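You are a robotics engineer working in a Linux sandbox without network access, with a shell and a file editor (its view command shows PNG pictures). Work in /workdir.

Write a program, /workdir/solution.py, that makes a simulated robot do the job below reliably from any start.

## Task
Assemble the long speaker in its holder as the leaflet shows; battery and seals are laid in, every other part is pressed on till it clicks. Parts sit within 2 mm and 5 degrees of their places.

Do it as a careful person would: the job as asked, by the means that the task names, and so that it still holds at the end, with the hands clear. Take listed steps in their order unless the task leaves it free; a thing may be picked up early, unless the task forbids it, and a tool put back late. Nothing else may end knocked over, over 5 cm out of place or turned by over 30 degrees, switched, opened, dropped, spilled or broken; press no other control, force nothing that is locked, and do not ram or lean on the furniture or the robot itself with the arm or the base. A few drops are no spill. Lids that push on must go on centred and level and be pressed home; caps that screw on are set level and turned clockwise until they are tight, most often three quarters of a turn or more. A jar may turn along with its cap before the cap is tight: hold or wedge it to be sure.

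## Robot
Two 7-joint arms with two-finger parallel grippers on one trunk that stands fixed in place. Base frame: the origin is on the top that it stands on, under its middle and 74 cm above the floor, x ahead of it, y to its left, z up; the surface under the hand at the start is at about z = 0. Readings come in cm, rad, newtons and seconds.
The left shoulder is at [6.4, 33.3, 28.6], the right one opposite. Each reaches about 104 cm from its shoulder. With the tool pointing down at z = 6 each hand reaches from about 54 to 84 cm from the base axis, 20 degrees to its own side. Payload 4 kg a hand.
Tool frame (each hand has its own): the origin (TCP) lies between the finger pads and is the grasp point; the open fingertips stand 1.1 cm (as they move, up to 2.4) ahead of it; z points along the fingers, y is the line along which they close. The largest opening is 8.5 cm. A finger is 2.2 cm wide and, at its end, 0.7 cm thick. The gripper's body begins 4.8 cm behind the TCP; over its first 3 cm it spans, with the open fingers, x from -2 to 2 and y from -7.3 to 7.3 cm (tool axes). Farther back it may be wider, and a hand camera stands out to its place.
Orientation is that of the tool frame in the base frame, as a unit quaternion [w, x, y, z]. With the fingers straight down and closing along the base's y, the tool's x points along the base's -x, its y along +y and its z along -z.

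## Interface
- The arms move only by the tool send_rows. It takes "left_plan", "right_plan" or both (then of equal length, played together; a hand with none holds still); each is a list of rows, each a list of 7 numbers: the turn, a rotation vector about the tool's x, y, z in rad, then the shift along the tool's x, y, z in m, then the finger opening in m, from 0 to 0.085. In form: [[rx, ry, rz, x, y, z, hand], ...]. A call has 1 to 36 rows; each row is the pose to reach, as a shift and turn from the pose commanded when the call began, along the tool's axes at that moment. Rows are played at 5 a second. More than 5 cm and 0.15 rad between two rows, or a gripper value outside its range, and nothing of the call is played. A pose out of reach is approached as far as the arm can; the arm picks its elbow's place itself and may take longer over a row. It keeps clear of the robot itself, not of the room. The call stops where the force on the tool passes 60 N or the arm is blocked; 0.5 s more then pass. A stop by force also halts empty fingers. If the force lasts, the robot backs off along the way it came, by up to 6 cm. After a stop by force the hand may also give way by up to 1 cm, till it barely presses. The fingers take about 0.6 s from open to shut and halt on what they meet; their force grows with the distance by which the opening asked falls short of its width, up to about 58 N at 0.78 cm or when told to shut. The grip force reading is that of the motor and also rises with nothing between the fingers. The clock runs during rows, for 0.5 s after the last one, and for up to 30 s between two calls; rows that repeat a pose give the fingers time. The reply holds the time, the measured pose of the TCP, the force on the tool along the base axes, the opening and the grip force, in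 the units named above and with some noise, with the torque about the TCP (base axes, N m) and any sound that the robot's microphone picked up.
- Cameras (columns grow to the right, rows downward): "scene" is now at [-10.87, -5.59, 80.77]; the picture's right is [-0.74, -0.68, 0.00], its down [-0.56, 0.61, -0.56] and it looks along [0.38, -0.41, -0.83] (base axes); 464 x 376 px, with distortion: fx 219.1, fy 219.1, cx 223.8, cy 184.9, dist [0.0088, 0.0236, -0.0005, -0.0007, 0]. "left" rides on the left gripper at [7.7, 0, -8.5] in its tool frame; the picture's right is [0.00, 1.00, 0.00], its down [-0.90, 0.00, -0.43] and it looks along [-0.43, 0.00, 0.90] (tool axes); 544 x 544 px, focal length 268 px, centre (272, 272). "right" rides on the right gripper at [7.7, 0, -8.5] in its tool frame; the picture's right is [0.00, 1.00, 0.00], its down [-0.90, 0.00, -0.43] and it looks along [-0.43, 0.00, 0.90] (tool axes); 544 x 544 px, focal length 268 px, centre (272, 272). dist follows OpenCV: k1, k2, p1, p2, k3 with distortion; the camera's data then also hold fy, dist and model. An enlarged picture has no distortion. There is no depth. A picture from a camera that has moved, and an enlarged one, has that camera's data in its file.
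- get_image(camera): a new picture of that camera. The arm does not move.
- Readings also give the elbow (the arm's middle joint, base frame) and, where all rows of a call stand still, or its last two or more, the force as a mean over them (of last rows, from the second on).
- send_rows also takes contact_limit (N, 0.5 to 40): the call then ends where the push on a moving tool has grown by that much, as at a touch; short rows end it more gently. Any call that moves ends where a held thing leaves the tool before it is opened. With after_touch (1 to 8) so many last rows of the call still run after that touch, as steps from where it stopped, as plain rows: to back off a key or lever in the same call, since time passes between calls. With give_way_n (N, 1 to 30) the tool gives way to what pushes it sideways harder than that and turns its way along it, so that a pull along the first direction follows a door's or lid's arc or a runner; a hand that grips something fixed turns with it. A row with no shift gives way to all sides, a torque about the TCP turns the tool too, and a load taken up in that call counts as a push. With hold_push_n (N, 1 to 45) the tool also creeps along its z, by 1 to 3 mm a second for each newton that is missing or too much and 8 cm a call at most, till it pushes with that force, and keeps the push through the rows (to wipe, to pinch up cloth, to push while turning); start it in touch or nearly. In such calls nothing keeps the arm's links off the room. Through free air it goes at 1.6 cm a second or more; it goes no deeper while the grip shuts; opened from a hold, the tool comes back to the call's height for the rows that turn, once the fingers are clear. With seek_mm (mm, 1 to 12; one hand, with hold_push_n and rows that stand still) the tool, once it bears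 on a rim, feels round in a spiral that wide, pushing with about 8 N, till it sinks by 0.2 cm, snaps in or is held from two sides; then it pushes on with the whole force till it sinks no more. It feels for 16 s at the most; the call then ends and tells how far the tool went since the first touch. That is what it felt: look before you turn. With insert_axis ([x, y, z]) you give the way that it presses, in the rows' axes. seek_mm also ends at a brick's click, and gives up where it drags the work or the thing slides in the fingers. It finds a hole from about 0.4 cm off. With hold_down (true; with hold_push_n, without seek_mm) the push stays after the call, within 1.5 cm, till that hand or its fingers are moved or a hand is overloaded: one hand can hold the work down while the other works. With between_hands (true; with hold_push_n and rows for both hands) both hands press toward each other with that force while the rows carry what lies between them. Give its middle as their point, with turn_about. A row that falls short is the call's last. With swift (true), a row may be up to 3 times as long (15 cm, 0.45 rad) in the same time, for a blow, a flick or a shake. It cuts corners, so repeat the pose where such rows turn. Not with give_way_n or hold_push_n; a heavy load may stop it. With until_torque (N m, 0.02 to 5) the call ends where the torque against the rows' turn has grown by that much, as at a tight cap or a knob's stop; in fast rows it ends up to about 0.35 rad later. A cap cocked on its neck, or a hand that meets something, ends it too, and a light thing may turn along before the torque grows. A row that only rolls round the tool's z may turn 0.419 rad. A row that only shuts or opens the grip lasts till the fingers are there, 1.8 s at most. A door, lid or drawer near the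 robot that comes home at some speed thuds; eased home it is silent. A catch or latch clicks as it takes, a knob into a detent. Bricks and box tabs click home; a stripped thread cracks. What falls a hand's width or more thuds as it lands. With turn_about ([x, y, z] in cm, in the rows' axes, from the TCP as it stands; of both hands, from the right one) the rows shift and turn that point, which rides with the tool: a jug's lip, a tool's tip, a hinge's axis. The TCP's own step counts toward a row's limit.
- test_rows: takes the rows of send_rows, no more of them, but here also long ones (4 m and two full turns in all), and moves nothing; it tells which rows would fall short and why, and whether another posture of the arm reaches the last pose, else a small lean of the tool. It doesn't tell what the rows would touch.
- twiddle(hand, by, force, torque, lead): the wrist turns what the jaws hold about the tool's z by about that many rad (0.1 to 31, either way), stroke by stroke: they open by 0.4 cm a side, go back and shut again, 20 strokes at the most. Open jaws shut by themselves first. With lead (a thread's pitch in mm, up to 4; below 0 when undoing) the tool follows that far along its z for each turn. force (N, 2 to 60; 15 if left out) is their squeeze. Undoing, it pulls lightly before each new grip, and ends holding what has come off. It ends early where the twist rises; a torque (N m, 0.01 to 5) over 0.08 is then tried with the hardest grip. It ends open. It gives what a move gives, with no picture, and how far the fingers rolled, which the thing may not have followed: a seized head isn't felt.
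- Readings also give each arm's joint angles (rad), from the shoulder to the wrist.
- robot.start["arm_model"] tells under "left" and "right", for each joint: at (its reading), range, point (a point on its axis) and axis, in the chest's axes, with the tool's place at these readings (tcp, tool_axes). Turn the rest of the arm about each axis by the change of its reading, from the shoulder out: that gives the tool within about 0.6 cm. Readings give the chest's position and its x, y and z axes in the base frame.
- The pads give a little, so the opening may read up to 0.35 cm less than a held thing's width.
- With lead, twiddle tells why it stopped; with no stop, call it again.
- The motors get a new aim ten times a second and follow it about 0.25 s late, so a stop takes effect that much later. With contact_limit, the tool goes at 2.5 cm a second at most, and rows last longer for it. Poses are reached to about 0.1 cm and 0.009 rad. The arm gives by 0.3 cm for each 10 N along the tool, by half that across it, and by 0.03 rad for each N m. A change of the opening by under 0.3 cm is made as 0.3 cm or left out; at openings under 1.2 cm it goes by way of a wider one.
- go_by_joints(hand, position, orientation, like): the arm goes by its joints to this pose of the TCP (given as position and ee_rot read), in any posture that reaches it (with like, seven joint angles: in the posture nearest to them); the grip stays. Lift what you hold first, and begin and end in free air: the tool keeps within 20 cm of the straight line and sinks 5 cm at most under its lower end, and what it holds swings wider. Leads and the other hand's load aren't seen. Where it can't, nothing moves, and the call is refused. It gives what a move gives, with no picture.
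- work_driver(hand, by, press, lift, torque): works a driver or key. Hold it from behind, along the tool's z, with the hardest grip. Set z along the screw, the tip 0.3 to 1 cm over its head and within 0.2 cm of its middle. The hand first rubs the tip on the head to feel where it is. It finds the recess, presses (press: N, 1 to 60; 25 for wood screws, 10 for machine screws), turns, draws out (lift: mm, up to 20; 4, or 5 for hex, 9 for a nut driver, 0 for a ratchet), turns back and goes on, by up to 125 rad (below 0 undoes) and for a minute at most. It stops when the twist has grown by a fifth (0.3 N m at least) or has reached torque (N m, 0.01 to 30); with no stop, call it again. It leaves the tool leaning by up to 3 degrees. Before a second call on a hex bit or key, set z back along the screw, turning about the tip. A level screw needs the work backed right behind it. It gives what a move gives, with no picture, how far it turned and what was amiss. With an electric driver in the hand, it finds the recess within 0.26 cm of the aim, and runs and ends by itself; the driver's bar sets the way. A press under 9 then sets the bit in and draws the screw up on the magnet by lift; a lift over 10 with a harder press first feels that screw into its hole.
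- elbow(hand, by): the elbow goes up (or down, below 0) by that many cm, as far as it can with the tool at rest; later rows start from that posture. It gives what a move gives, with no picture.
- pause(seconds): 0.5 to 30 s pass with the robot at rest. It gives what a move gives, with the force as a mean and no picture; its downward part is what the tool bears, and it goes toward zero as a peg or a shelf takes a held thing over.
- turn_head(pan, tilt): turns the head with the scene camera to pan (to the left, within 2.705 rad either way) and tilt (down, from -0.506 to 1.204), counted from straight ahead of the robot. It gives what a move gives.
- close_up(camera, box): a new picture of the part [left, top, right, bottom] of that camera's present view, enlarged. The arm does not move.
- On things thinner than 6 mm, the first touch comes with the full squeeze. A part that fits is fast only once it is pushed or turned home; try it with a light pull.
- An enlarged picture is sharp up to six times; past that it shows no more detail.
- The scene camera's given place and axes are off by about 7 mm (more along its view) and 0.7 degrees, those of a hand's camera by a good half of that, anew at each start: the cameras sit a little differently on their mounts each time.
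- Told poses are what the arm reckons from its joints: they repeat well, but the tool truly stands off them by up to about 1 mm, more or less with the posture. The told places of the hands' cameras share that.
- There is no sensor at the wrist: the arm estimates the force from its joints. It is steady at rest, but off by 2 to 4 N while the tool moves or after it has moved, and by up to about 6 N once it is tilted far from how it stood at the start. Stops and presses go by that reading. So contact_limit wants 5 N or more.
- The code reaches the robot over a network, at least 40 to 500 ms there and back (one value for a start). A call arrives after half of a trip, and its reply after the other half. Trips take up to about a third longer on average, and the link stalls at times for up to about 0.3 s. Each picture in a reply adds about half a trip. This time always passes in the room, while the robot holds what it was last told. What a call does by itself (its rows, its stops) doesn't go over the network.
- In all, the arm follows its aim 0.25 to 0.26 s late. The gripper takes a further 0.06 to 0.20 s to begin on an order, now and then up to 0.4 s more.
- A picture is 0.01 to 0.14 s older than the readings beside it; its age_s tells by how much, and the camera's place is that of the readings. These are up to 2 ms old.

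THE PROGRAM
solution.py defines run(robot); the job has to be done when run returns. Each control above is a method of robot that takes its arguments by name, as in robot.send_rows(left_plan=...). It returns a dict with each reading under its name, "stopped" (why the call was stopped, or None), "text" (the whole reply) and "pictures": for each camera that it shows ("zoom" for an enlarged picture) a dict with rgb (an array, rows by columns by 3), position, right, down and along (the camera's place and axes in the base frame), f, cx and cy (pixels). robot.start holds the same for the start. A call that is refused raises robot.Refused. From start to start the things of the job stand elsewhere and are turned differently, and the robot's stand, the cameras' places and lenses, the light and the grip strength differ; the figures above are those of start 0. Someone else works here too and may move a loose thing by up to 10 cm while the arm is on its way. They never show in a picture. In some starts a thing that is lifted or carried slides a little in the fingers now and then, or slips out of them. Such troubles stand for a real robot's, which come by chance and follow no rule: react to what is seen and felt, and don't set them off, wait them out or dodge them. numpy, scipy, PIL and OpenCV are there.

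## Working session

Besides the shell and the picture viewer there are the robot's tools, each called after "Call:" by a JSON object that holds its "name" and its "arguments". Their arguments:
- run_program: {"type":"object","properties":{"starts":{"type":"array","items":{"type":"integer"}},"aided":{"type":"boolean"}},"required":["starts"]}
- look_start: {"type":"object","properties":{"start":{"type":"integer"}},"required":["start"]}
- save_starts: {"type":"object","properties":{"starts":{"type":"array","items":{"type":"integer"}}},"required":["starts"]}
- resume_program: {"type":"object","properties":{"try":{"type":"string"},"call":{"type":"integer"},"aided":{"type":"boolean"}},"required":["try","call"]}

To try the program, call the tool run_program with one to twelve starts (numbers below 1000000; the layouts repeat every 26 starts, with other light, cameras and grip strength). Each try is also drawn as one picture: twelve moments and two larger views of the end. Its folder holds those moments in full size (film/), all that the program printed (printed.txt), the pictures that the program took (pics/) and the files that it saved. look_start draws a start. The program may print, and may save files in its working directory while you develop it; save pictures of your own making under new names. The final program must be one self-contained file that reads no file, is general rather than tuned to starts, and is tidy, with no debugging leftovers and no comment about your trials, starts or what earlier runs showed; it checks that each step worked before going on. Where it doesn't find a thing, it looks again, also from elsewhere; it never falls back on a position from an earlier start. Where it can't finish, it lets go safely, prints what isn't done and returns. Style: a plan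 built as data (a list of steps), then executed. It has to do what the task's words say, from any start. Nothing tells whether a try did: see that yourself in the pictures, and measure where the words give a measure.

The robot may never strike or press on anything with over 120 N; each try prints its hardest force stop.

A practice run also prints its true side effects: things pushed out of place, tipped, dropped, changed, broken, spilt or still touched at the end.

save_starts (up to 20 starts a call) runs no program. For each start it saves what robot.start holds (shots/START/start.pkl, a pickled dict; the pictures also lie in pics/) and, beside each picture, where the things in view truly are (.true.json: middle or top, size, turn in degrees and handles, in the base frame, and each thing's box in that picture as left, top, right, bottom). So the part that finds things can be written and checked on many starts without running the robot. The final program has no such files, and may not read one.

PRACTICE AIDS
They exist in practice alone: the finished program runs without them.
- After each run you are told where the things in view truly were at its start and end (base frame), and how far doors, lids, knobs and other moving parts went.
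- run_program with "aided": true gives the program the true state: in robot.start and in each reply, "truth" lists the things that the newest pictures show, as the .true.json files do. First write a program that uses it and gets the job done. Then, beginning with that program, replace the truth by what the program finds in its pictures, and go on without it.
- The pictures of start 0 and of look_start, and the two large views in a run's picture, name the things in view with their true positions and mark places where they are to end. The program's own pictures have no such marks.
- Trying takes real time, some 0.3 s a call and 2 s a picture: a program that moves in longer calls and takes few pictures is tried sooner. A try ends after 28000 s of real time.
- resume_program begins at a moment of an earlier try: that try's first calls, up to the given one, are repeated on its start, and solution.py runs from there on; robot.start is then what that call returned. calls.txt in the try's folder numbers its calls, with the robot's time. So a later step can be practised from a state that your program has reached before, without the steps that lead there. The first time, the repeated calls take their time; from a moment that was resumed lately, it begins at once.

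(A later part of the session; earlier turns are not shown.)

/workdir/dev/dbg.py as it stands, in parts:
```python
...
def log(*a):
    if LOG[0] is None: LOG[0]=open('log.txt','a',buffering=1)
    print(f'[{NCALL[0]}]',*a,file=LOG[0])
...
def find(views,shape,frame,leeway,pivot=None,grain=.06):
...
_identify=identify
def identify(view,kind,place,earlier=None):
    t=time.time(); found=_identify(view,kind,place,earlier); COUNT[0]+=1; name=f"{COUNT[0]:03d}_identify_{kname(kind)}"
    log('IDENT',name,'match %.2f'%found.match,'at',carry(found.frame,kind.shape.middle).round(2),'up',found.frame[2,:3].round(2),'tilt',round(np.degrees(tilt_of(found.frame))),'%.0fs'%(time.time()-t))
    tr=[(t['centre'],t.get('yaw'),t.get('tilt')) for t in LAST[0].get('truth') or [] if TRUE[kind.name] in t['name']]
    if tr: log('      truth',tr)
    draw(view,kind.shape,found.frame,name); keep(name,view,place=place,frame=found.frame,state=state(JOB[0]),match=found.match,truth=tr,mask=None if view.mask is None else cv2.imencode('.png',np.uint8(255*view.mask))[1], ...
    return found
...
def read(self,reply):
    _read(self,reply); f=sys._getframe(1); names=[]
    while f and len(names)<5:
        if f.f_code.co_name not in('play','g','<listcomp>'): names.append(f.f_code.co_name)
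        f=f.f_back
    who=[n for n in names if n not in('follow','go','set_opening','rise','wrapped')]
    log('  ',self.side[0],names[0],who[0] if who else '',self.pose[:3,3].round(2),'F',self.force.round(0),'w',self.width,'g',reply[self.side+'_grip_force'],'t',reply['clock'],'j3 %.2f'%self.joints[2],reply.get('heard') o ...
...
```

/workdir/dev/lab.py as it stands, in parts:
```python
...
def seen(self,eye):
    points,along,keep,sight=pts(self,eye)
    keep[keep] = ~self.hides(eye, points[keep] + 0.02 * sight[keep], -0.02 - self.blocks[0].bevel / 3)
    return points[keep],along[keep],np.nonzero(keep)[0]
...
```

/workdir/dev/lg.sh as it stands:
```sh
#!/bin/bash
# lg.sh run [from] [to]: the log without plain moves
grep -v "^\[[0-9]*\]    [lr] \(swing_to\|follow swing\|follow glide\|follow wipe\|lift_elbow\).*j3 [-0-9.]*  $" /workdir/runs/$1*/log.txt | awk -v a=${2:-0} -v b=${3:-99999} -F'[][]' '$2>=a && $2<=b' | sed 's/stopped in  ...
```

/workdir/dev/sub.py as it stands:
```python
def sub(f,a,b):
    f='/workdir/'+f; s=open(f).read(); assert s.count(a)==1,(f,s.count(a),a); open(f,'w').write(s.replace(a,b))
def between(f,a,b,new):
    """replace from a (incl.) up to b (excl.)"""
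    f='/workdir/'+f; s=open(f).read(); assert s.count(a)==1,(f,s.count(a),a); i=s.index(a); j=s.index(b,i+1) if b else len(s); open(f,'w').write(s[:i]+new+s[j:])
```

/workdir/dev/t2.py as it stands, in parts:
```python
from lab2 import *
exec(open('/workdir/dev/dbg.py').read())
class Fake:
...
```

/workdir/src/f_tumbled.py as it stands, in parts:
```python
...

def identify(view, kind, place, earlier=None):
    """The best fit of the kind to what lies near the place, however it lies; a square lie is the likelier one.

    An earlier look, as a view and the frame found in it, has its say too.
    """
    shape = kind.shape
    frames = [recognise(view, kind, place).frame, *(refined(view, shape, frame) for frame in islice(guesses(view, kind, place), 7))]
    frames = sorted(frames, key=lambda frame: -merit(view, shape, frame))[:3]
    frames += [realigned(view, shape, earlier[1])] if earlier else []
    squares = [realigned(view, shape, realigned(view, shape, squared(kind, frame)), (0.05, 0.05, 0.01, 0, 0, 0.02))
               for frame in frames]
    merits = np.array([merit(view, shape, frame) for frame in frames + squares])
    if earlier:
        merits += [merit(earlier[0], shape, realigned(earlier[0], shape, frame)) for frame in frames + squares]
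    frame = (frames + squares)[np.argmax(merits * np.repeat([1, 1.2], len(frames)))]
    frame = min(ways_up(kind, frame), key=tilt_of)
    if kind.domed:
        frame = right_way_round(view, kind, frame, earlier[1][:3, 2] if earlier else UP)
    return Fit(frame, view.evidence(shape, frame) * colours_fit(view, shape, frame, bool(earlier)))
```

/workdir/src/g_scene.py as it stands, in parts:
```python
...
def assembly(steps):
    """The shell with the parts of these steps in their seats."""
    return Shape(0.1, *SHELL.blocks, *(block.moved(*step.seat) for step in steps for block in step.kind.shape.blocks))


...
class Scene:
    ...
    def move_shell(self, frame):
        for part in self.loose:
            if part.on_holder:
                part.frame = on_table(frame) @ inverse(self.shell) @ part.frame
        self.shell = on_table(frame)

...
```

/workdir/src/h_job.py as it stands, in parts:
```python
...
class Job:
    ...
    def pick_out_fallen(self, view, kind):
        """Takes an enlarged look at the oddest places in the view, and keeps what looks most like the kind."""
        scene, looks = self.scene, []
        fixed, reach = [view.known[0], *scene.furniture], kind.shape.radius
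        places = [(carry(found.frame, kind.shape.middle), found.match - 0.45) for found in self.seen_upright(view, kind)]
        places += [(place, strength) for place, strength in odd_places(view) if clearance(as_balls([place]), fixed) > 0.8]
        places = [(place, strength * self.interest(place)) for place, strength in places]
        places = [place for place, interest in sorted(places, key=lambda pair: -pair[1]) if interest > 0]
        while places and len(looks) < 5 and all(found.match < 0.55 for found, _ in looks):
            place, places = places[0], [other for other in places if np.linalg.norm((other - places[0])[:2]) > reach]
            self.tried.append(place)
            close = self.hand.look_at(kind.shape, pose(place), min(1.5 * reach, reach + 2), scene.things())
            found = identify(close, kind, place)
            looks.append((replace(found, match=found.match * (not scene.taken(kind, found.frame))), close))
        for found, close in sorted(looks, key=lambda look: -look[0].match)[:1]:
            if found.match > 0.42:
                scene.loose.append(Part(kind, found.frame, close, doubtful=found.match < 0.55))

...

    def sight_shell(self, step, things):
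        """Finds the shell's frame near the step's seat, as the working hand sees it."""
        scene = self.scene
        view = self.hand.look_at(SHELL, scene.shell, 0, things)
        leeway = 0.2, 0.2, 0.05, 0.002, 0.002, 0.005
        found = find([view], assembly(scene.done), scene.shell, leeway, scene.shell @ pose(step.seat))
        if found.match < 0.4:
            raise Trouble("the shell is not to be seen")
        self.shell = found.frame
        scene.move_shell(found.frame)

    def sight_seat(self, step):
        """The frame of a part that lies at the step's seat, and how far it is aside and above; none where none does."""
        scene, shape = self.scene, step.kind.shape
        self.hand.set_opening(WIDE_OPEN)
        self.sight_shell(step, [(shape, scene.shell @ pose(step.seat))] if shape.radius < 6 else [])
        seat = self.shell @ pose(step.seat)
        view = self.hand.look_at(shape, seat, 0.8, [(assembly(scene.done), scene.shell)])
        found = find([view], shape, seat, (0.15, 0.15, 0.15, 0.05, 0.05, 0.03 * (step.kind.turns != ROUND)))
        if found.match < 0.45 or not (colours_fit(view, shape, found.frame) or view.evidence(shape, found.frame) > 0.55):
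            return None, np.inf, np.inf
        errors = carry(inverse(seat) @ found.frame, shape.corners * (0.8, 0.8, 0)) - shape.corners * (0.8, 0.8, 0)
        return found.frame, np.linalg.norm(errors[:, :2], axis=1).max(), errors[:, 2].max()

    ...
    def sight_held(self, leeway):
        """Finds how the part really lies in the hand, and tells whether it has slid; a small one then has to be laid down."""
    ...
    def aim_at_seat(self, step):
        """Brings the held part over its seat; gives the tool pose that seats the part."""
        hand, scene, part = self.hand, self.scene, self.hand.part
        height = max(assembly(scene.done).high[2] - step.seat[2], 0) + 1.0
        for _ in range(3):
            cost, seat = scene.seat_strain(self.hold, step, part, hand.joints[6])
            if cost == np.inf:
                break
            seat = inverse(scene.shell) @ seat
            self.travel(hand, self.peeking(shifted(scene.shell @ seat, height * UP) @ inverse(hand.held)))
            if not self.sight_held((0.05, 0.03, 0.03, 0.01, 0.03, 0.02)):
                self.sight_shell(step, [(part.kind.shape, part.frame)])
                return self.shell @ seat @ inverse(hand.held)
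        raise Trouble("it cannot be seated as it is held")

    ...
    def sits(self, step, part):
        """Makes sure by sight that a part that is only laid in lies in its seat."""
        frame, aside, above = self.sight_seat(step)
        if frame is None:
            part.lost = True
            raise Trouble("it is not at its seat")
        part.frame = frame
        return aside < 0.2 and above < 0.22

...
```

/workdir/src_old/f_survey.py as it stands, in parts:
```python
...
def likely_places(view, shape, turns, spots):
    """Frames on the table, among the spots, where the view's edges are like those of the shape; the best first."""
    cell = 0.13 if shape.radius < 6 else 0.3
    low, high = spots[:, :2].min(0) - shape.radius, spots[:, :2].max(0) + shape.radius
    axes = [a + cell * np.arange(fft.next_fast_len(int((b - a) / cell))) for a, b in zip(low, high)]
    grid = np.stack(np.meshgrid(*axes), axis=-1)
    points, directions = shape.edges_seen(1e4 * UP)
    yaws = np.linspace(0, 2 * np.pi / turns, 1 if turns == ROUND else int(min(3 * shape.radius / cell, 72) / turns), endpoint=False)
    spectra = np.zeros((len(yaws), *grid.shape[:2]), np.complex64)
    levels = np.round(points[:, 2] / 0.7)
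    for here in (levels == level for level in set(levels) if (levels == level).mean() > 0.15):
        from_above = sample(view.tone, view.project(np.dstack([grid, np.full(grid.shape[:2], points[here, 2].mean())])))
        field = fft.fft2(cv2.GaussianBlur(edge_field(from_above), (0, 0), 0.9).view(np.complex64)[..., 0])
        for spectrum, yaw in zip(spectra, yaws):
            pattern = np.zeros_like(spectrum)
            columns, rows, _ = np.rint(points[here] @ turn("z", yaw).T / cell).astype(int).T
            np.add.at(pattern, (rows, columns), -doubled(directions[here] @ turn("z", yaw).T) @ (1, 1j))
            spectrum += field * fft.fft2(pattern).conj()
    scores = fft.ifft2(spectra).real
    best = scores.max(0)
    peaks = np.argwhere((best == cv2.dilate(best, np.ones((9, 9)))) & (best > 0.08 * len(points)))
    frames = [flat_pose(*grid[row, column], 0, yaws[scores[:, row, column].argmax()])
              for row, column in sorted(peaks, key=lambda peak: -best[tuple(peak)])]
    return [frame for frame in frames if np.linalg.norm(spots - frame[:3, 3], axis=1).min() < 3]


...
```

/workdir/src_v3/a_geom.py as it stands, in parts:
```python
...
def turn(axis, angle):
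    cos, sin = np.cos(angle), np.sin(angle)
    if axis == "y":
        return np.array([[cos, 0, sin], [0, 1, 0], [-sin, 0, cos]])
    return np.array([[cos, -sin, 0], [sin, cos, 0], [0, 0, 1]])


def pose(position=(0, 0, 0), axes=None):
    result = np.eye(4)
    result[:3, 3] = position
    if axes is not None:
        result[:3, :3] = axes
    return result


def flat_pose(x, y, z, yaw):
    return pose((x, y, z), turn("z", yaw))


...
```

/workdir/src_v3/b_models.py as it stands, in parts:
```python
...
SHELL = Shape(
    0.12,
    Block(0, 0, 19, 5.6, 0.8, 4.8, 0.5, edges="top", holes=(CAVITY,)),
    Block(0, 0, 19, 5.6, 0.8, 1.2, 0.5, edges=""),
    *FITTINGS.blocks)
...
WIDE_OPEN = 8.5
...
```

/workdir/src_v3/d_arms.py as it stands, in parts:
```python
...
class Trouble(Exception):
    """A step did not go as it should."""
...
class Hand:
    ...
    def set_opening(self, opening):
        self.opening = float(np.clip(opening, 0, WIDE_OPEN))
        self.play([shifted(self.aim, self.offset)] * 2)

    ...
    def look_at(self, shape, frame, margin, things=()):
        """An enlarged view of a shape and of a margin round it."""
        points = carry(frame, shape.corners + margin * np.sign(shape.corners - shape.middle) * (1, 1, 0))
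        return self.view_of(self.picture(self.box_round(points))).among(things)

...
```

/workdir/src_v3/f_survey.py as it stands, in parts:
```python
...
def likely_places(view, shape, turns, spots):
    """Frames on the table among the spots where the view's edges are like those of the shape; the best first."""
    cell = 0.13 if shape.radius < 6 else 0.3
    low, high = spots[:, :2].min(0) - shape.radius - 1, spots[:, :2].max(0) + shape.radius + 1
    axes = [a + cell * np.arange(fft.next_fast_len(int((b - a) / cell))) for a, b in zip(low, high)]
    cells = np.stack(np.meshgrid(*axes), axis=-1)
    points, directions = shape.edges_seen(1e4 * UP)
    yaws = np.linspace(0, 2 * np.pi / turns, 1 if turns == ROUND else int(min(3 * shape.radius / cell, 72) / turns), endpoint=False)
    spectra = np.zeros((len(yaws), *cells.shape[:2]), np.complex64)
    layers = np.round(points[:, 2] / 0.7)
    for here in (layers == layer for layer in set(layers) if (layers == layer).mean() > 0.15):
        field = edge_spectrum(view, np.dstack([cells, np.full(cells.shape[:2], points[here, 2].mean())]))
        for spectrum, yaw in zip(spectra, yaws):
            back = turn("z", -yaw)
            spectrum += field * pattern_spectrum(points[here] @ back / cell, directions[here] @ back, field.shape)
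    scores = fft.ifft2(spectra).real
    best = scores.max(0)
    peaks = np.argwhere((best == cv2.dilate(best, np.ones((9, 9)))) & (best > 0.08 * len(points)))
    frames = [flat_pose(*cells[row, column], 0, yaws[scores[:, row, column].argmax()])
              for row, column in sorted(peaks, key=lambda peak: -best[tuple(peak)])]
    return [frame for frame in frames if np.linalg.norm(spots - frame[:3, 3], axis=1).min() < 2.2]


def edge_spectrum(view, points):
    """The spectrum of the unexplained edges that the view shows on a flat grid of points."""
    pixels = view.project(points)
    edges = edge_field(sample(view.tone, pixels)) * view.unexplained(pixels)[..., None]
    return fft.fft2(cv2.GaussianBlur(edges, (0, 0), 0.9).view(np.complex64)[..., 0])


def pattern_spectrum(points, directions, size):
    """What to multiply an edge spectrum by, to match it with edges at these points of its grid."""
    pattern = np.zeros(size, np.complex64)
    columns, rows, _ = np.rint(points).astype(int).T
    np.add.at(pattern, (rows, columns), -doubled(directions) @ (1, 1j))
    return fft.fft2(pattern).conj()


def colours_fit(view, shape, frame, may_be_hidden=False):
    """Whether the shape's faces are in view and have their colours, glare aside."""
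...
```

View /tmp/m.png

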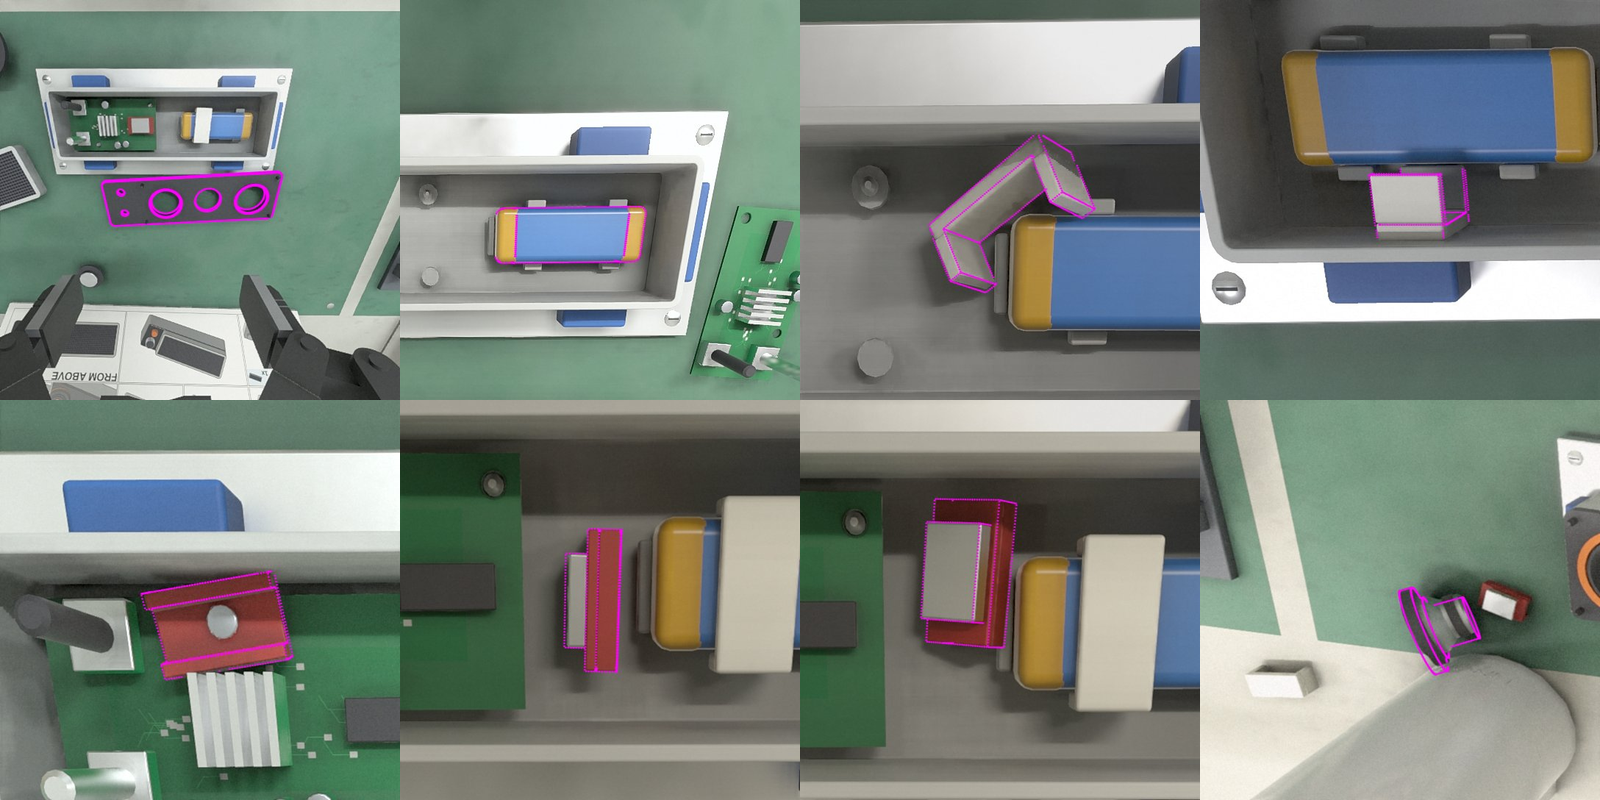

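```bash
cd /workdir && W=170 dev/lg.sh 054_start1011 100 160 | grep -v "follow travel\|swing" | tail -48; grep -n "INSPECT clip" runs/054_start1005/log.txt | cut -c1-200
```

```text
[112] FIT sight_held match 0.65 [ 0.01 0.039 0.021 -0.002 -0.008 -0.001]
[112] FIND 038_sight_held_battery match 0.69 [-0.07 0.042 0.118 -0.005 0.003 0.011] at [ 24.1 -34.68 5.88] -89
[113] FIND 039_sight_shell_shell match 0.66 [ 0.239 0.006 0.041 -0. -0.003 -0.001] at [ 24.06 -40.03 0.04] -90
[113] LOWER [ 24.1 -37.57 4.6 ]
[114] l follow lower [ 24.1 -37.57 9.17] F [-0. 1. -0.] w 2.21 g 16.4 t 248.2 j3 0.41 
[115] l follow lower [ 24.05 -37.53 6.77] F [-0. -2. 0.] w 2.21 g 16.8 t 249.8 j3 0.40 
[116] l follow lower [ 24.12 -37.61 4.65] F [1. 1. 3.] w 2.21 g 16.5 t 253.9 j3 0.39 
[117] l set_opening let_go [ 24.09 -37.58 4.58] F [1. 0. 4.] w 2.27 g 0.0 t 255.0 j3 0.39 
[118] l follow let_go [ 24.11 -39.54 4.57] F [-2. 10. 6.] w 2.27 g 0.0 t 257.9 j3 0.40 
[119] l set_opening let_go [ 24.08 -39.86 4.41] F [0. 0. 0.] w 1.57 g 0.1 t 259.5 j3 0.40 
[120] l follow let_go [ 24.13 -39.83 8.36] F [-1. -1. -0.] w 1.57 g 0.1 t 261.8 j3 0.41 
[124] l follow press_home [ 24.13 -35.62 6.5 ] F [ 1. -0. -0.] w 0.0 g 41.2 t 276.5 j3 -0.02 
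[125] l follow press_home [ 24.04 -35.74 5.38] F [-0. 0. 4.] w 0.0 g 41.8 t 279.1 j3 -0.02 
[126] l press press [ 24.05 -35.77 5.38] F [-0. 1. 6.] w 0.0 g 42.1 t 280.2 j3 -0.02 
[127] l press press [ 24.05 -35.78 5.37] F [-0. 4. 13.] w 0.0 g 41.8 t 281.3 j3 -0.02 
[128] l press press [ 24.02 -35.72 5.38] F [ 0. -1. 2.] w 0.0 g 41.4 t 282.3 j3 -0.03 
[129] l follow press_home [ 24.02 -35.68 6.24] F [ 1. -0. 0.] w 0.0 g 41.4 t 283.4 j3 -0.03 
[130] l follow press_home [ 24.04 -35.63 9.67] F [-0. -0. 1.] w 0.0 g 41.7 t 284.9 j3 -0.03 
[131] l set_opening sight_seat [ 24.03 -35.63 9.66] F [-0. -0. 0.] w 8.51 g 0.1 t 286.5 j3 -0.03 
[132] FIND 040_sight_shell_shell match 0.64 [-0.15 -0.022 -0.029 0. 0.001 0. ] at [ 24.04 -39.88 -0.03] -90
[133] FIND 041_sight_seat_battery match 0.68 [ 0.062 -0.017 0.183 -0.016 -0.009 0.005] at [ 24.03 -34.94 1.36] -90
[133] SEAT aside 0.07 above 0.22
[135] l follow press_home [ 24.01 -35.48 6.46] F [-0. -1. 1.] w 0.0 g 41.1 t 291.9 j3 -0.03 
[136] l follow press_home [ 24.05 -35.56 5.32] F [0. 2. 6.] w 0.0 g 42.2 t 294.6 j3 -0.03 
[137] l press press [ 24.05 -35.56 5.32] F [0. 1. 6.] w 0.0 g 41.8 t 295.7 j3 -0.03 
[138] l press press [ 24.07 -35.61 5.32] F [-1. 4. 12.] w 0.0 g 42.1 t 296.7 j3 -0.03 
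[139] l press press [ 24.04 -35.52 5.33] F [1. 0. 2.] w 0.0 g 41.4 t 297.8 j3 -0.03 
[140] l follow press_home [ 24.06 -35.59 6.37] F [ 1. -1. 1.] w 0.0 g 41.7 t 298.8 j3 -0.04 
[141] l follow press_home [ 24.08 -35.57 9.87] F [-0. -0. 1.] w 0.0 g 41.4 t 300.3 j3 -0.04 
[142] l set_opening sight_seat [ 24.08 -35.57 9.84] F [-0. -0. 0.] w 8.51 g 0.1 t 302.2 j3 -0.04 
[143] FIND 042_sight_shell_shell match 0.63 [-0.011 0.03 -0.027 0. 0.001 0. ] at [ 24.07 -39.87 -0.03] -90
[144] FIND 043_sight_seat_battery match 0.65 [ 0.066 -0.007 0.195 -0.019 -0.012 0.005] at [ 24.07 -34.93 1.37] -90
[144] SEAT aside 0.07 above 0.24
[146] l follow press_home [ 24.07 -35.45 6.47] F [ 1. -1. 1.] w 0.0 g 39.9 t 308.2 j3 -0.04 
[147] l follow press_home [ 24.09 -35.51 5.3 ] F [-1. 0. 5.] w 0.0 g 42.1 t 310.9 j3 -0.04 
[148] l press press [ 24.11 -35.56 5.3 ] F [-1. 1. 6.] w 0.0 g 41.9 t 311.9 j3 -0.04 
[149] l press press [ 24.1 -35.56 5.29] F [-1. 4. 14.] w 0.0 g 42.2 t 313.0 j3 -0.04 
[150] l press press [ 24.08 -35.51 5.3 ] F [ 0. -1. 3.] w 0.0 g 41.5 t 314.1 j3 -0.04 
[151] l follow press_home [ 24.09 -35.52 6.2 ] F [1. 0. 0.] w 0.0 g 40.4 t 315.1 j3 -0.04 
[152] l follow press_home [ 24.05 -35.49 9.65] F [ 1. -1. 1.] w 0.0 g 40.3 t 316.6 j3 -0.04 
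[153] l set_opening sight_seat [ 24.05 -35.49 9.62] F [ 0. -1. 2.] w 8.51 g 0.0 t 318.4 j3 -0.04 
[154] FIND 044_sight_shell_shell match 0.64 [-0.015 -0.003 -0.048 0. 0.001 0. ] at [ 24.06 -39.85 -0.05] -90
[155] FIND 045_sight_seat_battery match 0.67 [ 0.063 -0.044 0.183 -0.019 -0.009 0.006] at [ 24.03 -34.91 1.34] -90
[155] SEAT aside 0.09 above 0.22
[155] TROUBLE it lies askew
[155] RECOVER 
[156] l set_opening free_hand [ 24.04 -35.5 9.62] F [ 0. -1. 2.] w 8.51 g 0.0 t 320.5 j3 -0.04 
[157] l follow free_hand [ 24.06 -35.55 14.14] F [-1. 0. 0.] w 8.51 g 0.1 t 323.0 j3 -0.04 
197:[132] INSPECT clip [ 35.1 -35.7   0.6] tilt 0 right lean -5 w 1.4 low 0.62 gcost 0.0 cost 16.6 close [0.97 0.24 0.  ]
232:[154] INSPECT clip [ 28.1 -38.3   2.6] tilt 115 right lean 35 w 0.4 low 3.61 gcost 8.9 cost 44.7 close [-0.59  0.81  0.  ] -> spot [ 40.7 -52.5   1.2] tilt 82
282:[182] INSPECT clip [ 28.1 -38.2   2.6] tilt 116 left lean 35 w 0.3 low 3.60 gcost 6.6 cost 41.9 close [-0.59  0.81  0.  ] -> spot [ 41.1 -51.3   1.1] tilt 83
320:[209] INSPECT clip [ 28.1 -38.2   2.6] tilt 116 left lean 35 w 0.3 low 3.59 gcost 6.6 cost 44.0 close [-0.6  0.8  0. ] -> spot [ 41.1 -51.3   1.1] tilt 84
358:[236] INSPECT clip [ 28.1 -38.1   2.6] tilt 117 right lean 35 w 0.3 low 3.59 gcost 6.6 cost 46.4 close [-0.59  0.8   0.  ] -> spot [ 40.7 -52.5   1.1] tilt 84
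383:[250] INSPECT clip [ 28.1 -38.1   2.6] tilt 117 left lean 35 w 0.3 low 3.59 gcost 6.6 cost 46.7 close [-0.59  0.81 -0.  ] -> spot [ 41.1 -51.3   1.1] tilt 84
421:[277] INSPECT clip [ 28.1 -38.1   2.6] tilt 116 right lean 35 w 0.3 low 3.59 gcost 6.6 cost 52.0 close [-0.59  0.81  0.  ] -> spot [ 40.7 -52.5   1.1] tilt 84
446:[291] INSPECT clip [ 28.1 -38.1   2.6] tilt 116 left lean 35 w 0.3 low 3.59 gcost 6.6 cost 52.1 close [-0.58  0.81 -0.  ] -> spot [ 41.1 -51.3   1.1] tilt 84
484:[318] INSPECT clip [ 28.1 -38.1   2.6] tilt 116 right lean 35 w 0.3 low 3.59 gcost 6.6 cost 60.1 close [-0.58  0.82 -0.  ] -> spot [ 40.7 -52.5   1.1] tilt 84
```

```bash
cd /workdir && python - <<'E'
import glob,re,collections
R=collections.defaultdict(list)
for f in sorted(glob.glob('runs/04[4-9]*/log.txt')+glob.glob('runs/05*/log.txt')):
    L=open(f).read().split('\n')
    for i,l in enumerate(L):
        if ' SEAT aside' in l:
            m=re.search(r'sight_seat_(\w+) match ([\d.]+)',L[i-1])
            if m: R[m[1]].append((float(l.split()[-1]),float(l.split()[-3]),float(m[2]),f[5:18]))
for k,v in R.items():
    print(k,len(v)); print('  ',' '.join('%.2f/%.2f'%x[:2] for x in sorted(v)))
E
```

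```text
battery 50
   -0.01/0.08 -0.01/0.08 -0.01/0.11 -0.00/0.04 0.00/0.04 0.00/0.04 -0.00/0.06 -0.00/0.08 -0.00/0.09 0.00/0.10 0.00/0.10 0.01/0.05 0.01/0.05 0.01/0.09 0.02/0.03 0.02/0.04 0.02/0.05 0.02/0.08 0.02/0.08 0.02/0.09 0.02/0.09 0.03/0.04 0.03/0.05 0.03/0.06 0.03/0.07 0.03/0.07 0.03/0.07 0.03/0.09 0.04/0.01 0.04/0.03 0.04/0.07 0.05/0.04 0.06/0.08 0.07/0.07 0.10/0.06 0.16/0.05 0.17/0.05 0.19/0.09 0.19/0.12 0.20/0.06 0.22/0.07 0.22/0.09 0.22/0.10 0.23/0.13 0.24/0.07 0.80/0.42 0.80/0.42 inf/inf inf/inf inf/inf
seal 73
   0.04/0.10 0.05/0.06 0.05/0.06 0.06/0.05 0.06/0.05 0.06/0.08 0.07/0.03 0.07/0.06 0.07/0.06 0.07/0.07 0.07/0.07 0.08/0.02 0.08/0.03 0.08/0.05 0.08/0.05 0.08/0.07 0.08/0.07 0.08/0.09 0.08/0.10 0.09/0.05 0.09/0.05 0.09/0.06 0.09/0.06 0.09/0.06 0.09/0.08 0.09/0.11 0.10/0.05 0.10/0.09 0.10/0.09 0.10/0.09 0.11/0.03 0.11/0.05 0.11/0.06 0.11/0.07 0.11/0.08 0.11/0.11 0.11/0.12 0.12/0.03 0.12/0.07 0.12/0.08 0.13/0.09 0.14/0.02 0.14/0.03 0.14/0.04 0.14/0.06 0.14/0.09 0.14/0.10 0.15/0.07 0.16/0.02 0.16/0.06 0.16/0.10 0.17/0.04 0.18/0.03 0.18/0.13 0.19/0.06 0.20/0.06 0.20/0.08 0.22/0.12 0.23/0.06 0.24/0.05 0.24/0.11 0.27/0.07 0.28/0.08 0.31/0.03 0.33/0.07 0.49/0.05 0.49/0.12 0.49/0.14 0.50/0.18 0.63/0.35 0.64/0.36 inf/inf inf/inf
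clip 4
   inf/inf inf/inf inf/inf inf/inf
board 3
   0.15/0.04 0.17/0.08 inf/inf
driver 4
   0.12/0.02 0.13/0.04 0.14/0.05 inf/inf
button 1
   0.21/0.06
knob 1
   -0.14/0.08
```

```bash
cd /workdir && python - <<'E'
import glob,re,collections
for f in sorted(glob.glob('runs/04[4-9]*/log.txt')+glob.glob('runs/05*/log.txt')):
    L=open(f).read().split('\n'); seq=[]; name=''
    for i,l in enumerate(L+['] PERFORM end']):
        if 'PERFORM' in l:
            if seq and any(.17<s[0]<9 for s in seq): print(f[5:19],name,seq)
            seq=[]; name=l.split('PERFORM')[1].split('real')[0]
        if ' SEAT aside' in l and ('seal' in name or 'battery ' ==name[1:]):
            m=re.search(r'match ([\d.]+) \[(.*?)\]',L[i-1])
            seq.append((float(l.split()[-1]),L[i-1].split()[2][:3],*[round(float(x),2) for x in m[2].split()[2:5]]))
E
```

```text
044_start33/lo  first seal  [(0.27, '049', 0.19, -0.03, 0.01), (0.11, '051', 0.11, -0.0, 0.0)]
044_start36/lo  first seal  [(0.24, '077', 0.17, -0.01, 0.03), (0.18, '079', 0.13, -0.01, 0.01)]
048_start41/lo  battery  [(0.23, '032', 0.21, -0.01, -0.01), (0.03, '034', 0.02, 0.0, 0.0)]
048_start41/lo  first seal  [(0.49, '056', 0.28, -0.04, -0.08), (0.07, '058', 0.07, -0.0, 0.0)]
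048_start41/lo  second seal  [(0.49, '064', 0.29, -0.05, -0.06), (0.49, '066', 0.27, -0.06, -0.06)]
048_start47/lo  first seal  [(0.28, '053', 0.2, 0.04, 0.0), (0.08, '055', 0.08, 0.0, 0.0)]
048_start47/lo  second seal  [(0.18, '073', 0.14, -0.01, 0.01)]
048_start58/lo  first seal  [(0.23, '049', 0.15, 0.01, 0.03), (0.14, '051', 0.11, 0.0, 0.01)]
050_start44/lo  battery  [(0.19, '044', 0.17, 0.02, -0.0)]
050_start46/lo  battery  [(0.19, '032', 0.14, -0.0, 0.02)]
051_start63/lo  battery  [(0.2, '040', 0.14, -0.0, 0.02)]
051_start75/lo  first seal  [(0.31, '061', 0.2, 0.03, -0.03), (0.11, '063', 0.11, -0.0, 0.0)]
052_start54/lo  first seal  [(0.2, '057', 0.14, 0.0, 0.03)]
052_start55/lo  first seal  [(0.33, '053', 0.23, -0.01, -0.04), (0.12, '055', 0.1, 0.0, -0.01)]
052_start68/lo  second seal  [(0.24, '058', 0.15, 0.02, -0.04), (0.2, '060', 0.14, 0.01, -0.03)]
052_start69/lo  first seal  [(0.19, '074', 0.17, 0.0, -0.01)]
054_start1004/  first seal  [(0.63, '040', 0.34, -0.08, -0.08), (0.64, '048', 0.36, -0.08, -0.08), (0.08, '055', 0.07, 0.0, -0.0)]
054_start1006/  battery  [(0.22, '047', 0.19, 0.02, -0.01)]
054_start1009/  first seal  [(0.5, '037', 0.28, -0.03, -0.09), (0.09, '039', 0.09, 0.0, 0.0)]
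054_start1010/  second seal  [(0.22, '064', 0.15, -0.03, 0.02), (0.14, '066', 0.11, -0.01, 0.01)]
054_start1011/  battery  [(0.22, '041', 0.18, -0.02, -0.01), (0.24, '043', 0.2, -0.02, -0.01), (0.22, '045', 0.18, -0.02, -0.01)]
054_start1013/  battery  [(0.8, '030', 0.49, 0.06, -0.1), (0.8, '038', 0.5, 0.06, -0.1), (inf, '040', 0.11, 0.06, -0.08), (0.0, '058', -0.01, -0.02, 0.0)]
```

```bash
cd /workdir && cp -r src src_v4 && python - <<'E'
import sys; sys.path.insert(0,'dev')
from sub import *
H='src/h_job.py'
# --- memory: one yaw at a time
between('src/f_survey.py','    spectra = np.zeros((len(yaws)','    return [frame for frame in frames if np.linalg.norm(spots','''    levels = np.round(points[:, 2] / 0.7)
    layers = [(here, edge_spectrum(view, np.dstack([cells, np.full(cells.shape[:2], points[here, 2].mean())])))
              for here in (levels == level for level in set(levels)) if here.mean() > 0.15]
    best, best_yaw = np.zeros((2, *cells.shape[:2]))
    for yaw in yaws:
        back = turn("z", -yaw)
        scores = fft.ifft2(sum(field * pattern_spectrum(points[here] @ back / cell, directions[here] @ back, field.shape)
                               for here, field in layers)).real
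        best, best_yaw = np.maximum(scores, best), np.where(scores > best, yaw, best_yaw)
    peaks = map(tuple, np.argwhere((best == cv2.dilate(best, np.ones((9, 9)))) & (best > 0.08 * len(points))))
    frames = [flat_pose(*cells[peak], 0, best_yaw[peak]) for peak in sorted(peaks, key=lambda peak: -best[peak])]
''')
# --- colours may be hidden on the holder
sub('src/f_tumbled.py','def identify(view, kind, place, earlier=None):','def identify(view, kind, place, earlier=None, may_be_hidden=True):')
sub('src/f_tumbled.py','colours_fit(view, shape, frame, bool(earlier))','colours_fit(view, shape, frame, may_be_hidden)')
sub(H,'found = identify(close, kind, place)\n','found = identify(close, kind, place, may_be_hidden=False)\n')
sub('dev/dbg.py','def identify(view,kind,place,earlier=None):\n    t=time.time(); found=_identify(view,kind,place,earlier)','def identify(view,kind,place,earlier=None,**k):\n    t=time.time(); found=_identify(view,kind,place,earlier,**k)')
# --- seat sight
between(H,'    def sight_shell(self','        seat = self.shell @ pose(step.seat)\n        view','''    def sight_shell(self, step, shape, cover):
        """Finds the shell's frame from the shape's edges round the step's seat; tells whether they are to be seen."""
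        scene = self.scene
        view = self.hand.look_at(SHELL, scene.shell, 0, [(step.kind.shape, cover)])
        found = find([view], shape, scene.shell, (0.2, 0.2, 0.05, 0.002, 0.002, 0.005), scene.shell @ pose(step.seat))
        if found.match > 0.4:
            self.shell = found.frame
            scene.move_shell(found.frame)
        return found.match > 0.4

    def sight_seat(self, step):
        """The frame of a part that lies at the step's seat, and how far it is aside and above; none where none does."""
        scene, shape = self.scene, step.kind.shape
        self.hand.set_opening(WIDE_OPEN)
        self.sight_shell(step, (assembly if shape.radius < 6 else in_holder)(scene.done), scene.shell @ pose(step.seat))
''')
sub(H,'''            if not self.sight_held((0.05, 0.03, 0.03, 0.01, 0.03, 0.02)):
                self.sight_shell(step, [(part.kind.shape, part.frame)])
                return''','''            if not self.sight_held((0.05, 0.03, 0.03, 0.01, 0.03, 0.02)):
                if not self.sight_shell(step, assembly(scene.done), part.frame):
                    raise Trouble("the shell is not to be seen")
                return''')
sub(H,'return aside < 0.2 and above < 0.22','return aside < 0.2 and above < (0.22 if step.collar else 0.45)')
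E
grep -n "def inspect" -A3 src/h_job.py | head; cat dev/t26.py | head -40; cat dev/t32.py
```

```text
350:    def inspect(self, way):
351-        """Brings the hand over the part and looks at it; tells whether it lies as the hold needs it to."""
352-        scene, part, kind, self.hold = self.scene, way.part, way.part.kind, way.hold
353-        opening = min(way.hold.grip.width + 2.5, WIDE_OPEN)
# planning for fallen parts
from lab2 import *
class H: side='right'
def job_of(st):
    j=Job.__new__(Job); j.scene=scene_of(st); j.hand=H; j.failed_holds=[]; return j
def lying(kind,x,y,z,rv,yaw):
    f=flat_pose(0,0,0,np.radians(yaw))@nudge(np.r_[0,0,0,np.radians(rv)]); return shifted(f,np.array([x,y,z])-np.r_[carry(f,kind.shape.middle)[:2],carry(f,kind.shape.skin)[:,2].min()])
def plan(j,kind,frame,tag=''):
    j.scene.loose=[p for p in j.scene.loose if p.kind is not kind]; p=Part(kind,frame,1); j.scene.loose.append(p); t=time.time()
    step=next(s for s in PLAN if s.kind is kind)
    try:
        w=j.choose(step)
        if w is None: raise Trouble("none")
        g=w.hold.grip
        print(tag,kind.name,'tilt %d'%np.degrees(tilt_of(frame)),'%.1fs cost %.1f'%(time.time()-t,w.cost),w.hold.side,'lean %d w %.1f depth %.2f gcost %.1f y %.1f'%(np.degrees(w.hold.lean),g.width,g.high-g.low,g.cost,g.y),'->',None if w.spot is None else (w.spot[:3,3].round(1),round(np.degrees(lean_of(kind,w.spot))),'drop %.2f'%carry(w.spot,kind.shape.skin)[:,2].min()))
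    except Trouble as e: print(tag,kind.name,e,'%.1fs'%(time.time()-t))
    j.scene.loose.remove(p)
if __name__=='__main__':
    j=job_of(load('/workdir/runs/044_start38/034_identify_clip1.pkl')['state'])
    plan(j,CLIP,lying(CLIP,28.9,-37.2,2.8,(0,90,0),-138),'on battery')
    plan(j,CLIP,lying(CLIP,29,-34.2,1.8,(0,0,0),90),'straddling')
    plan(j,CLIP,lying(CLIP,29.7,-39.6,1.2,(0,90,0),-72),'floor')
    for kind,rv in ((CLIP,(0,90,0)),(CLIP,(0,180,0)),(CLIP,(90,0,0)),(MODULE,(90,0,0)),(MODULE,(180,0,0)),(MODULE,(0,90,0)),(BATTERY,(90,0,0)),(BATTERY,(0,20,0)),(DRIVER,(0,59.5,0)),(DRIVER,(0,180,0)),(DISC,(0,180,0)),(DISC,(0,90,0)),(BUTTON,(0,90,0)),(KNOB,(0,90,0)),(KNOB,(0,180,0)),(SEAL,(0,12,0)),(BOARD,(0,15,0)),(BOARD,(70,0,0)),(BAFFLE,(12,0,0)),(GRILLE,(0,5,0))):
        plan(j,kind,lying(kind,38,-24,0,rv,40))
from t31 import *
class FH:
    side='right'; offset=np.zeros(3); aim=pose=np.eye(4)
    def go(s,*a,**k): print('go',a[0][:3,3],a[0][:3,1].round(2),a[0][:3,2].round(2))
    def follow(s,*a,**k): pass
j=job_of(load(sorted(glob.glob('/workdir/runs/052_start52/state_*.pkl'),key=lambda f:int(f.split('_')[-1][:-4]))[0])); j.bring=lambda *a:FH()
p=Part(BATTERY,j.scene.shell@lying(BATTERY,-5,.6,1.9,(0,0,0),5)); print(p.middle); t=time.time(); j.drag(p); print(time.time()-t)
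```

```bash
cd /workdir && python - <<'E'
import glob,re
rows=[]
for f in sorted(glob.glob('runs/05[234]*/log.txt')):
    L=open(f).read().split('\n')
    for i,l in enumerate(L):
        m=re.search(r'INSPECT (\S+) \[(.*?)\] tilt (\d+) (\w+) lean (\S+) w (\S+) low (\S+) gcost (\S+) cost (\S+)',l)
        if m and (int(m[3])>2 or float(m[2].split()[2])>1.6 and m[1] not in('board',)):
            out='?'; ws=''
            for k in L[i+1:i+60]:
                if 'set_opening take' in k: ws=k.split(' w ')[1].split()[0]
                if 'INSPECT' in k: out='replan'; break
                if 'TROUBLE' in k: out=k.split('TROUBLE')[1][:26]; break
                if 'LAY_DOWN' in k or 'sight_held' in k: out='ok'; break
            if out!='replan': rows.append((float(m[8]),f[14:18],m[1],'z',m[2].split()[2],'tilt',m[3],'lean',m[5],'w',m[6],ws,'cost',m[9],out))
for r in sorted(rows): print(*r)
E
```

```text
0.0 1002 battery z 2.7 tilt 0 lean -10 w 6.6 6.75 cost 6.7 ok
0.0 1003 bass_disc z 6. tilt 0 lean -5 w 2.2 2.23 cost 3.2 ok
0.0 1003 seal z 5.5 tilt 2 lean 5 w 0.7 0.59 cost 4.1 ok
0.0 1004 button z 0.6 tilt 180 lean -20 w 1.4 1.41 cost 33.4 ok
0.0 1004 grille z 6.8 tilt 7 lean 0 w 5.7 5.63 cost 5.1 ok
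0.0 1004 seal z 5.6 tilt 3 lean 0 w 0.7 0.61 cost 6.2 ok
0.0 1004 seal z 5.7 tilt 7 lean 0 w 0.7 0.61 cost 6.1 ok
0.0 1006 clip z 1.5 tilt 90 lean 0 w 1.4 1.41 cost 7.2 ok
0.0 1010 seal z 5.7 tilt 6 lean 0 w 0.7 0.59 cost 7.8 ok
0.0 1012 driver z 2.8 tilt 180 lean -20 w 2.2  cost 28.3  it is no longer where it 
0.0 1012 seal z 6. tilt 0 lean 0 w 0.7 0.61 cost 1.8 ok
0.0 69/l seal z 6.1 tilt 6 lean 0 w 0.7 0.6 cost 5.9 ok
0.1 65/l clip z 0.7 tilt 3 lean 10 w 2.9 2.92 cost 6.4 ok
0.2 1009 bass_disc z 6. tilt 20 lean 0 w 3.6 3.59 cost 6.5 ok
0.2 1013 module z 2. tilt 155 lean 15 w 1.4  cost 38.7  the fingers meet somethin
0.3 1002 module z 0.5 tilt 180 lean -20 w 1.4 1.4 cost 28.6 ok
0.4 1013 clip z 2.6 tilt 39 lean -10 w 1.4 1.4 cost 7.5 ok
0.5 1003 button z 0.5 tilt 180 lean -20 w 1.4 1.4 cost 31.2 ok
0.6 1002 clip z 0.8 tilt 94 lean -10 w 2.9 2.89 cost 8.0 ok
0.6 1012 driver z 3.7 tilt 90 lean -10 w 4.4  cost 7.6  it is no longer where it 
0.7 1006 module z 3.2 tilt 180 lean 0 w 2.4  cost 41.2  the right hand did not ar
0.7 1010 button z 3.4 tilt 27 lean -10 w 1.4 1.4 cost 10.8 ok
0.7 55/l driver z 1.6 tilt 59 lean 0 w 4.4 4.36 cost 5.7 ok
0.7 57/l driver z 1.6 tilt 60 lean 0 w 4.4 4.32 cost 5.9 ok
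0.8 1000 board z 2.6 tilt 168 lean -20 w 4.4  cost 26.2  it is no longer where it 
0.8 1000 board z 2.6 tilt 169 lean -20 w 4.4  cost 26.8  it is no longer where it 
0.8 1000 board z 3.4 tilt 104 lean -15 w 0.6  cost 11.0  it is no longer where it 
0.8 1000 board z 3.8 tilt 90 lean -10 w 0.6  cost 8.5  it is no longer where it 
0.8 1003 button z 0.7 tilt 90 lean -10 w 1.4 1.36 cost 8.0 ok
0.8 1004 button z 0.7 tilt 90 lean -10 w 1.4 1.34 cost 7.8 ok
0.8 1006 board z 1.8 tilt 101 lean -10 w 0.6 0.55 cost 10.2 ok
0.9 1000 board z 3.8 tilt 90 lean -10 w 0.6  cost 8.6  it is no longer where it 
0.9 1002 module z 1.2 tilt 90 lean -10 w 1.4 1.4 cost 7.9 ok
0.9 1003 driver z 6.2 tilt 37 lean 0 w 4.4 4.37 cost 6.8 ok
0.9 53/l board z 4.1 tilt 90 lean -10 w 0.6  cost 7.9  it is no longer where it 
1.0 1006 clip z 3.4 tilt 180 lean -20 w 1.4 1.41 cost 29.9 ok
1.1 1012 driver z 4.2 tilt 61 lean -15 w 4.1  cost 49.8  it is no longer where it 
1.1 53/l board z 3.6 tilt 81 lean 0 w 0.6  cost 6.8  it is no longer where it 
1.3 1002 clip z 3.3 tilt 5 lean 0 w 3.0  cost 7.1  it is no longer where it 
1.3 1003 knob z 1. tilt 90 lean -10 w 2.0 1.95 cost 9.1 ok
1.5 1000 board z 4.1 tilt 56 lean 10 w 0.6  cost 9.7  it is no longer where it 
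1.5 53/l board z 4.2 tilt 55 lean 15 w 0.6  cost 10.2  it is no longer where it 
1.7 1013 battery z 2.7 tilt 19 lean -10 w 6.6 6.6 cost 8.4 ok
1.8 1000 board z 3.9 tilt 128 lean 0 w 4.3  cost 20.1  it is no longer where it 
1.9 1008 clip z 1.6 tilt 136 lean -10 w 1.5  cost 45.1  it is no longer where it 
1.9 53/l board z 5. tilt 90 lean -10 w 4.4  cost 9.5  it is no longer where it 
2.0 1012 seal z 5.9 tilt 5 lean 25 w 0.7 0.3 cost 14.0 ok
2.3 1000 board z 3.6 tilt 124 lean 0 w 0.6  cost 20.3  it is no longer where it 
2.3 53/l board z 0.9 tilt 146 lean 0 w 4.5  cost 22.1  it is no longer where it 
4.5 53/l board z 4.4 tilt 90 lean 0 w 4.3  cost 13.3  it is no longer where it 
5.7 1000 board z 2.5 tilt 159 lean -20 w 4.6  cost 30.9  it is no longer where it 
6.0 1002 clip z 1.9 tilt 90 lean 0 w 1.3 1.32 cost 52.3 ok
6.1 1008 clip z 4.3 tilt 66 lean 15 w 2.3  cost 26.6  it is no longer where it 
6.6 1005 clip z 2.6 tilt 116 lean 35 w 0.3 0.0 cost 41.9  it is not between the fin
6.6 1005 clip z 2.6 tilt 116 lean 35 w 0.3 0.0 cost 44.0  it is not between the fin
6.6 1005 clip z 2.6 tilt 116 lean 35 w 0.3 0.0 cost 52.0  it is not between the fin
6.6 1005 clip z 2.6 tilt 116 lean 35 w 0.3 0.0 cost 52.1  it is not between the fin
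6.6 1005 clip z 2.6 tilt 116 lean 35 w 0.3 0.0 cost 60.1  it is not between the fin
6.6 1005 clip z 2.6 tilt 117 lean 35 w 0.3 0.0 cost 46.4  it is not between the fin
6.6 1005 clip z 2.6 tilt 117 lean 35 w 0.3 0.0 cost 46.7  it is not between the fin
6.6 1013 module z 1.9 tilt 90 lean -10 w 1.2 0.0 cost 49.9  it is not between the fin
7.0 1006 battery z 3.7 tilt 36 lean 0 w 2.2 2.2 cost 12.0 ok
7.0 1008 battery z 3.7 tilt 36 lean 10 w 2.2 2.21 cost 13.0 ok
7.6 1011 battery z 4. tilt 44 lean 0 w 2.2 2.21 cost 14.1 ok
7.9 1013 module z 1.9 tilt 105 lean -15 w 1.2  cost 57.3  the fingers meet somethin
8.3 1012 driver z 0.6 tilt 60 lean -20 w 3.8  cost 70.2  it is no longer where it 
8.9 1005 clip z 2.6 tilt 115 lean 35 w 0.4 0.0 cost 44.7  it is not between the fin
10.0 53/l board z 2.5 tilt 157 lean -10 w 7.6  cost 30.5  it is no longer where it 
10.7 53/l board z 5.1 tilt 90 lean -10 w 3.0  cost 18.9  it is no longer where it 
```

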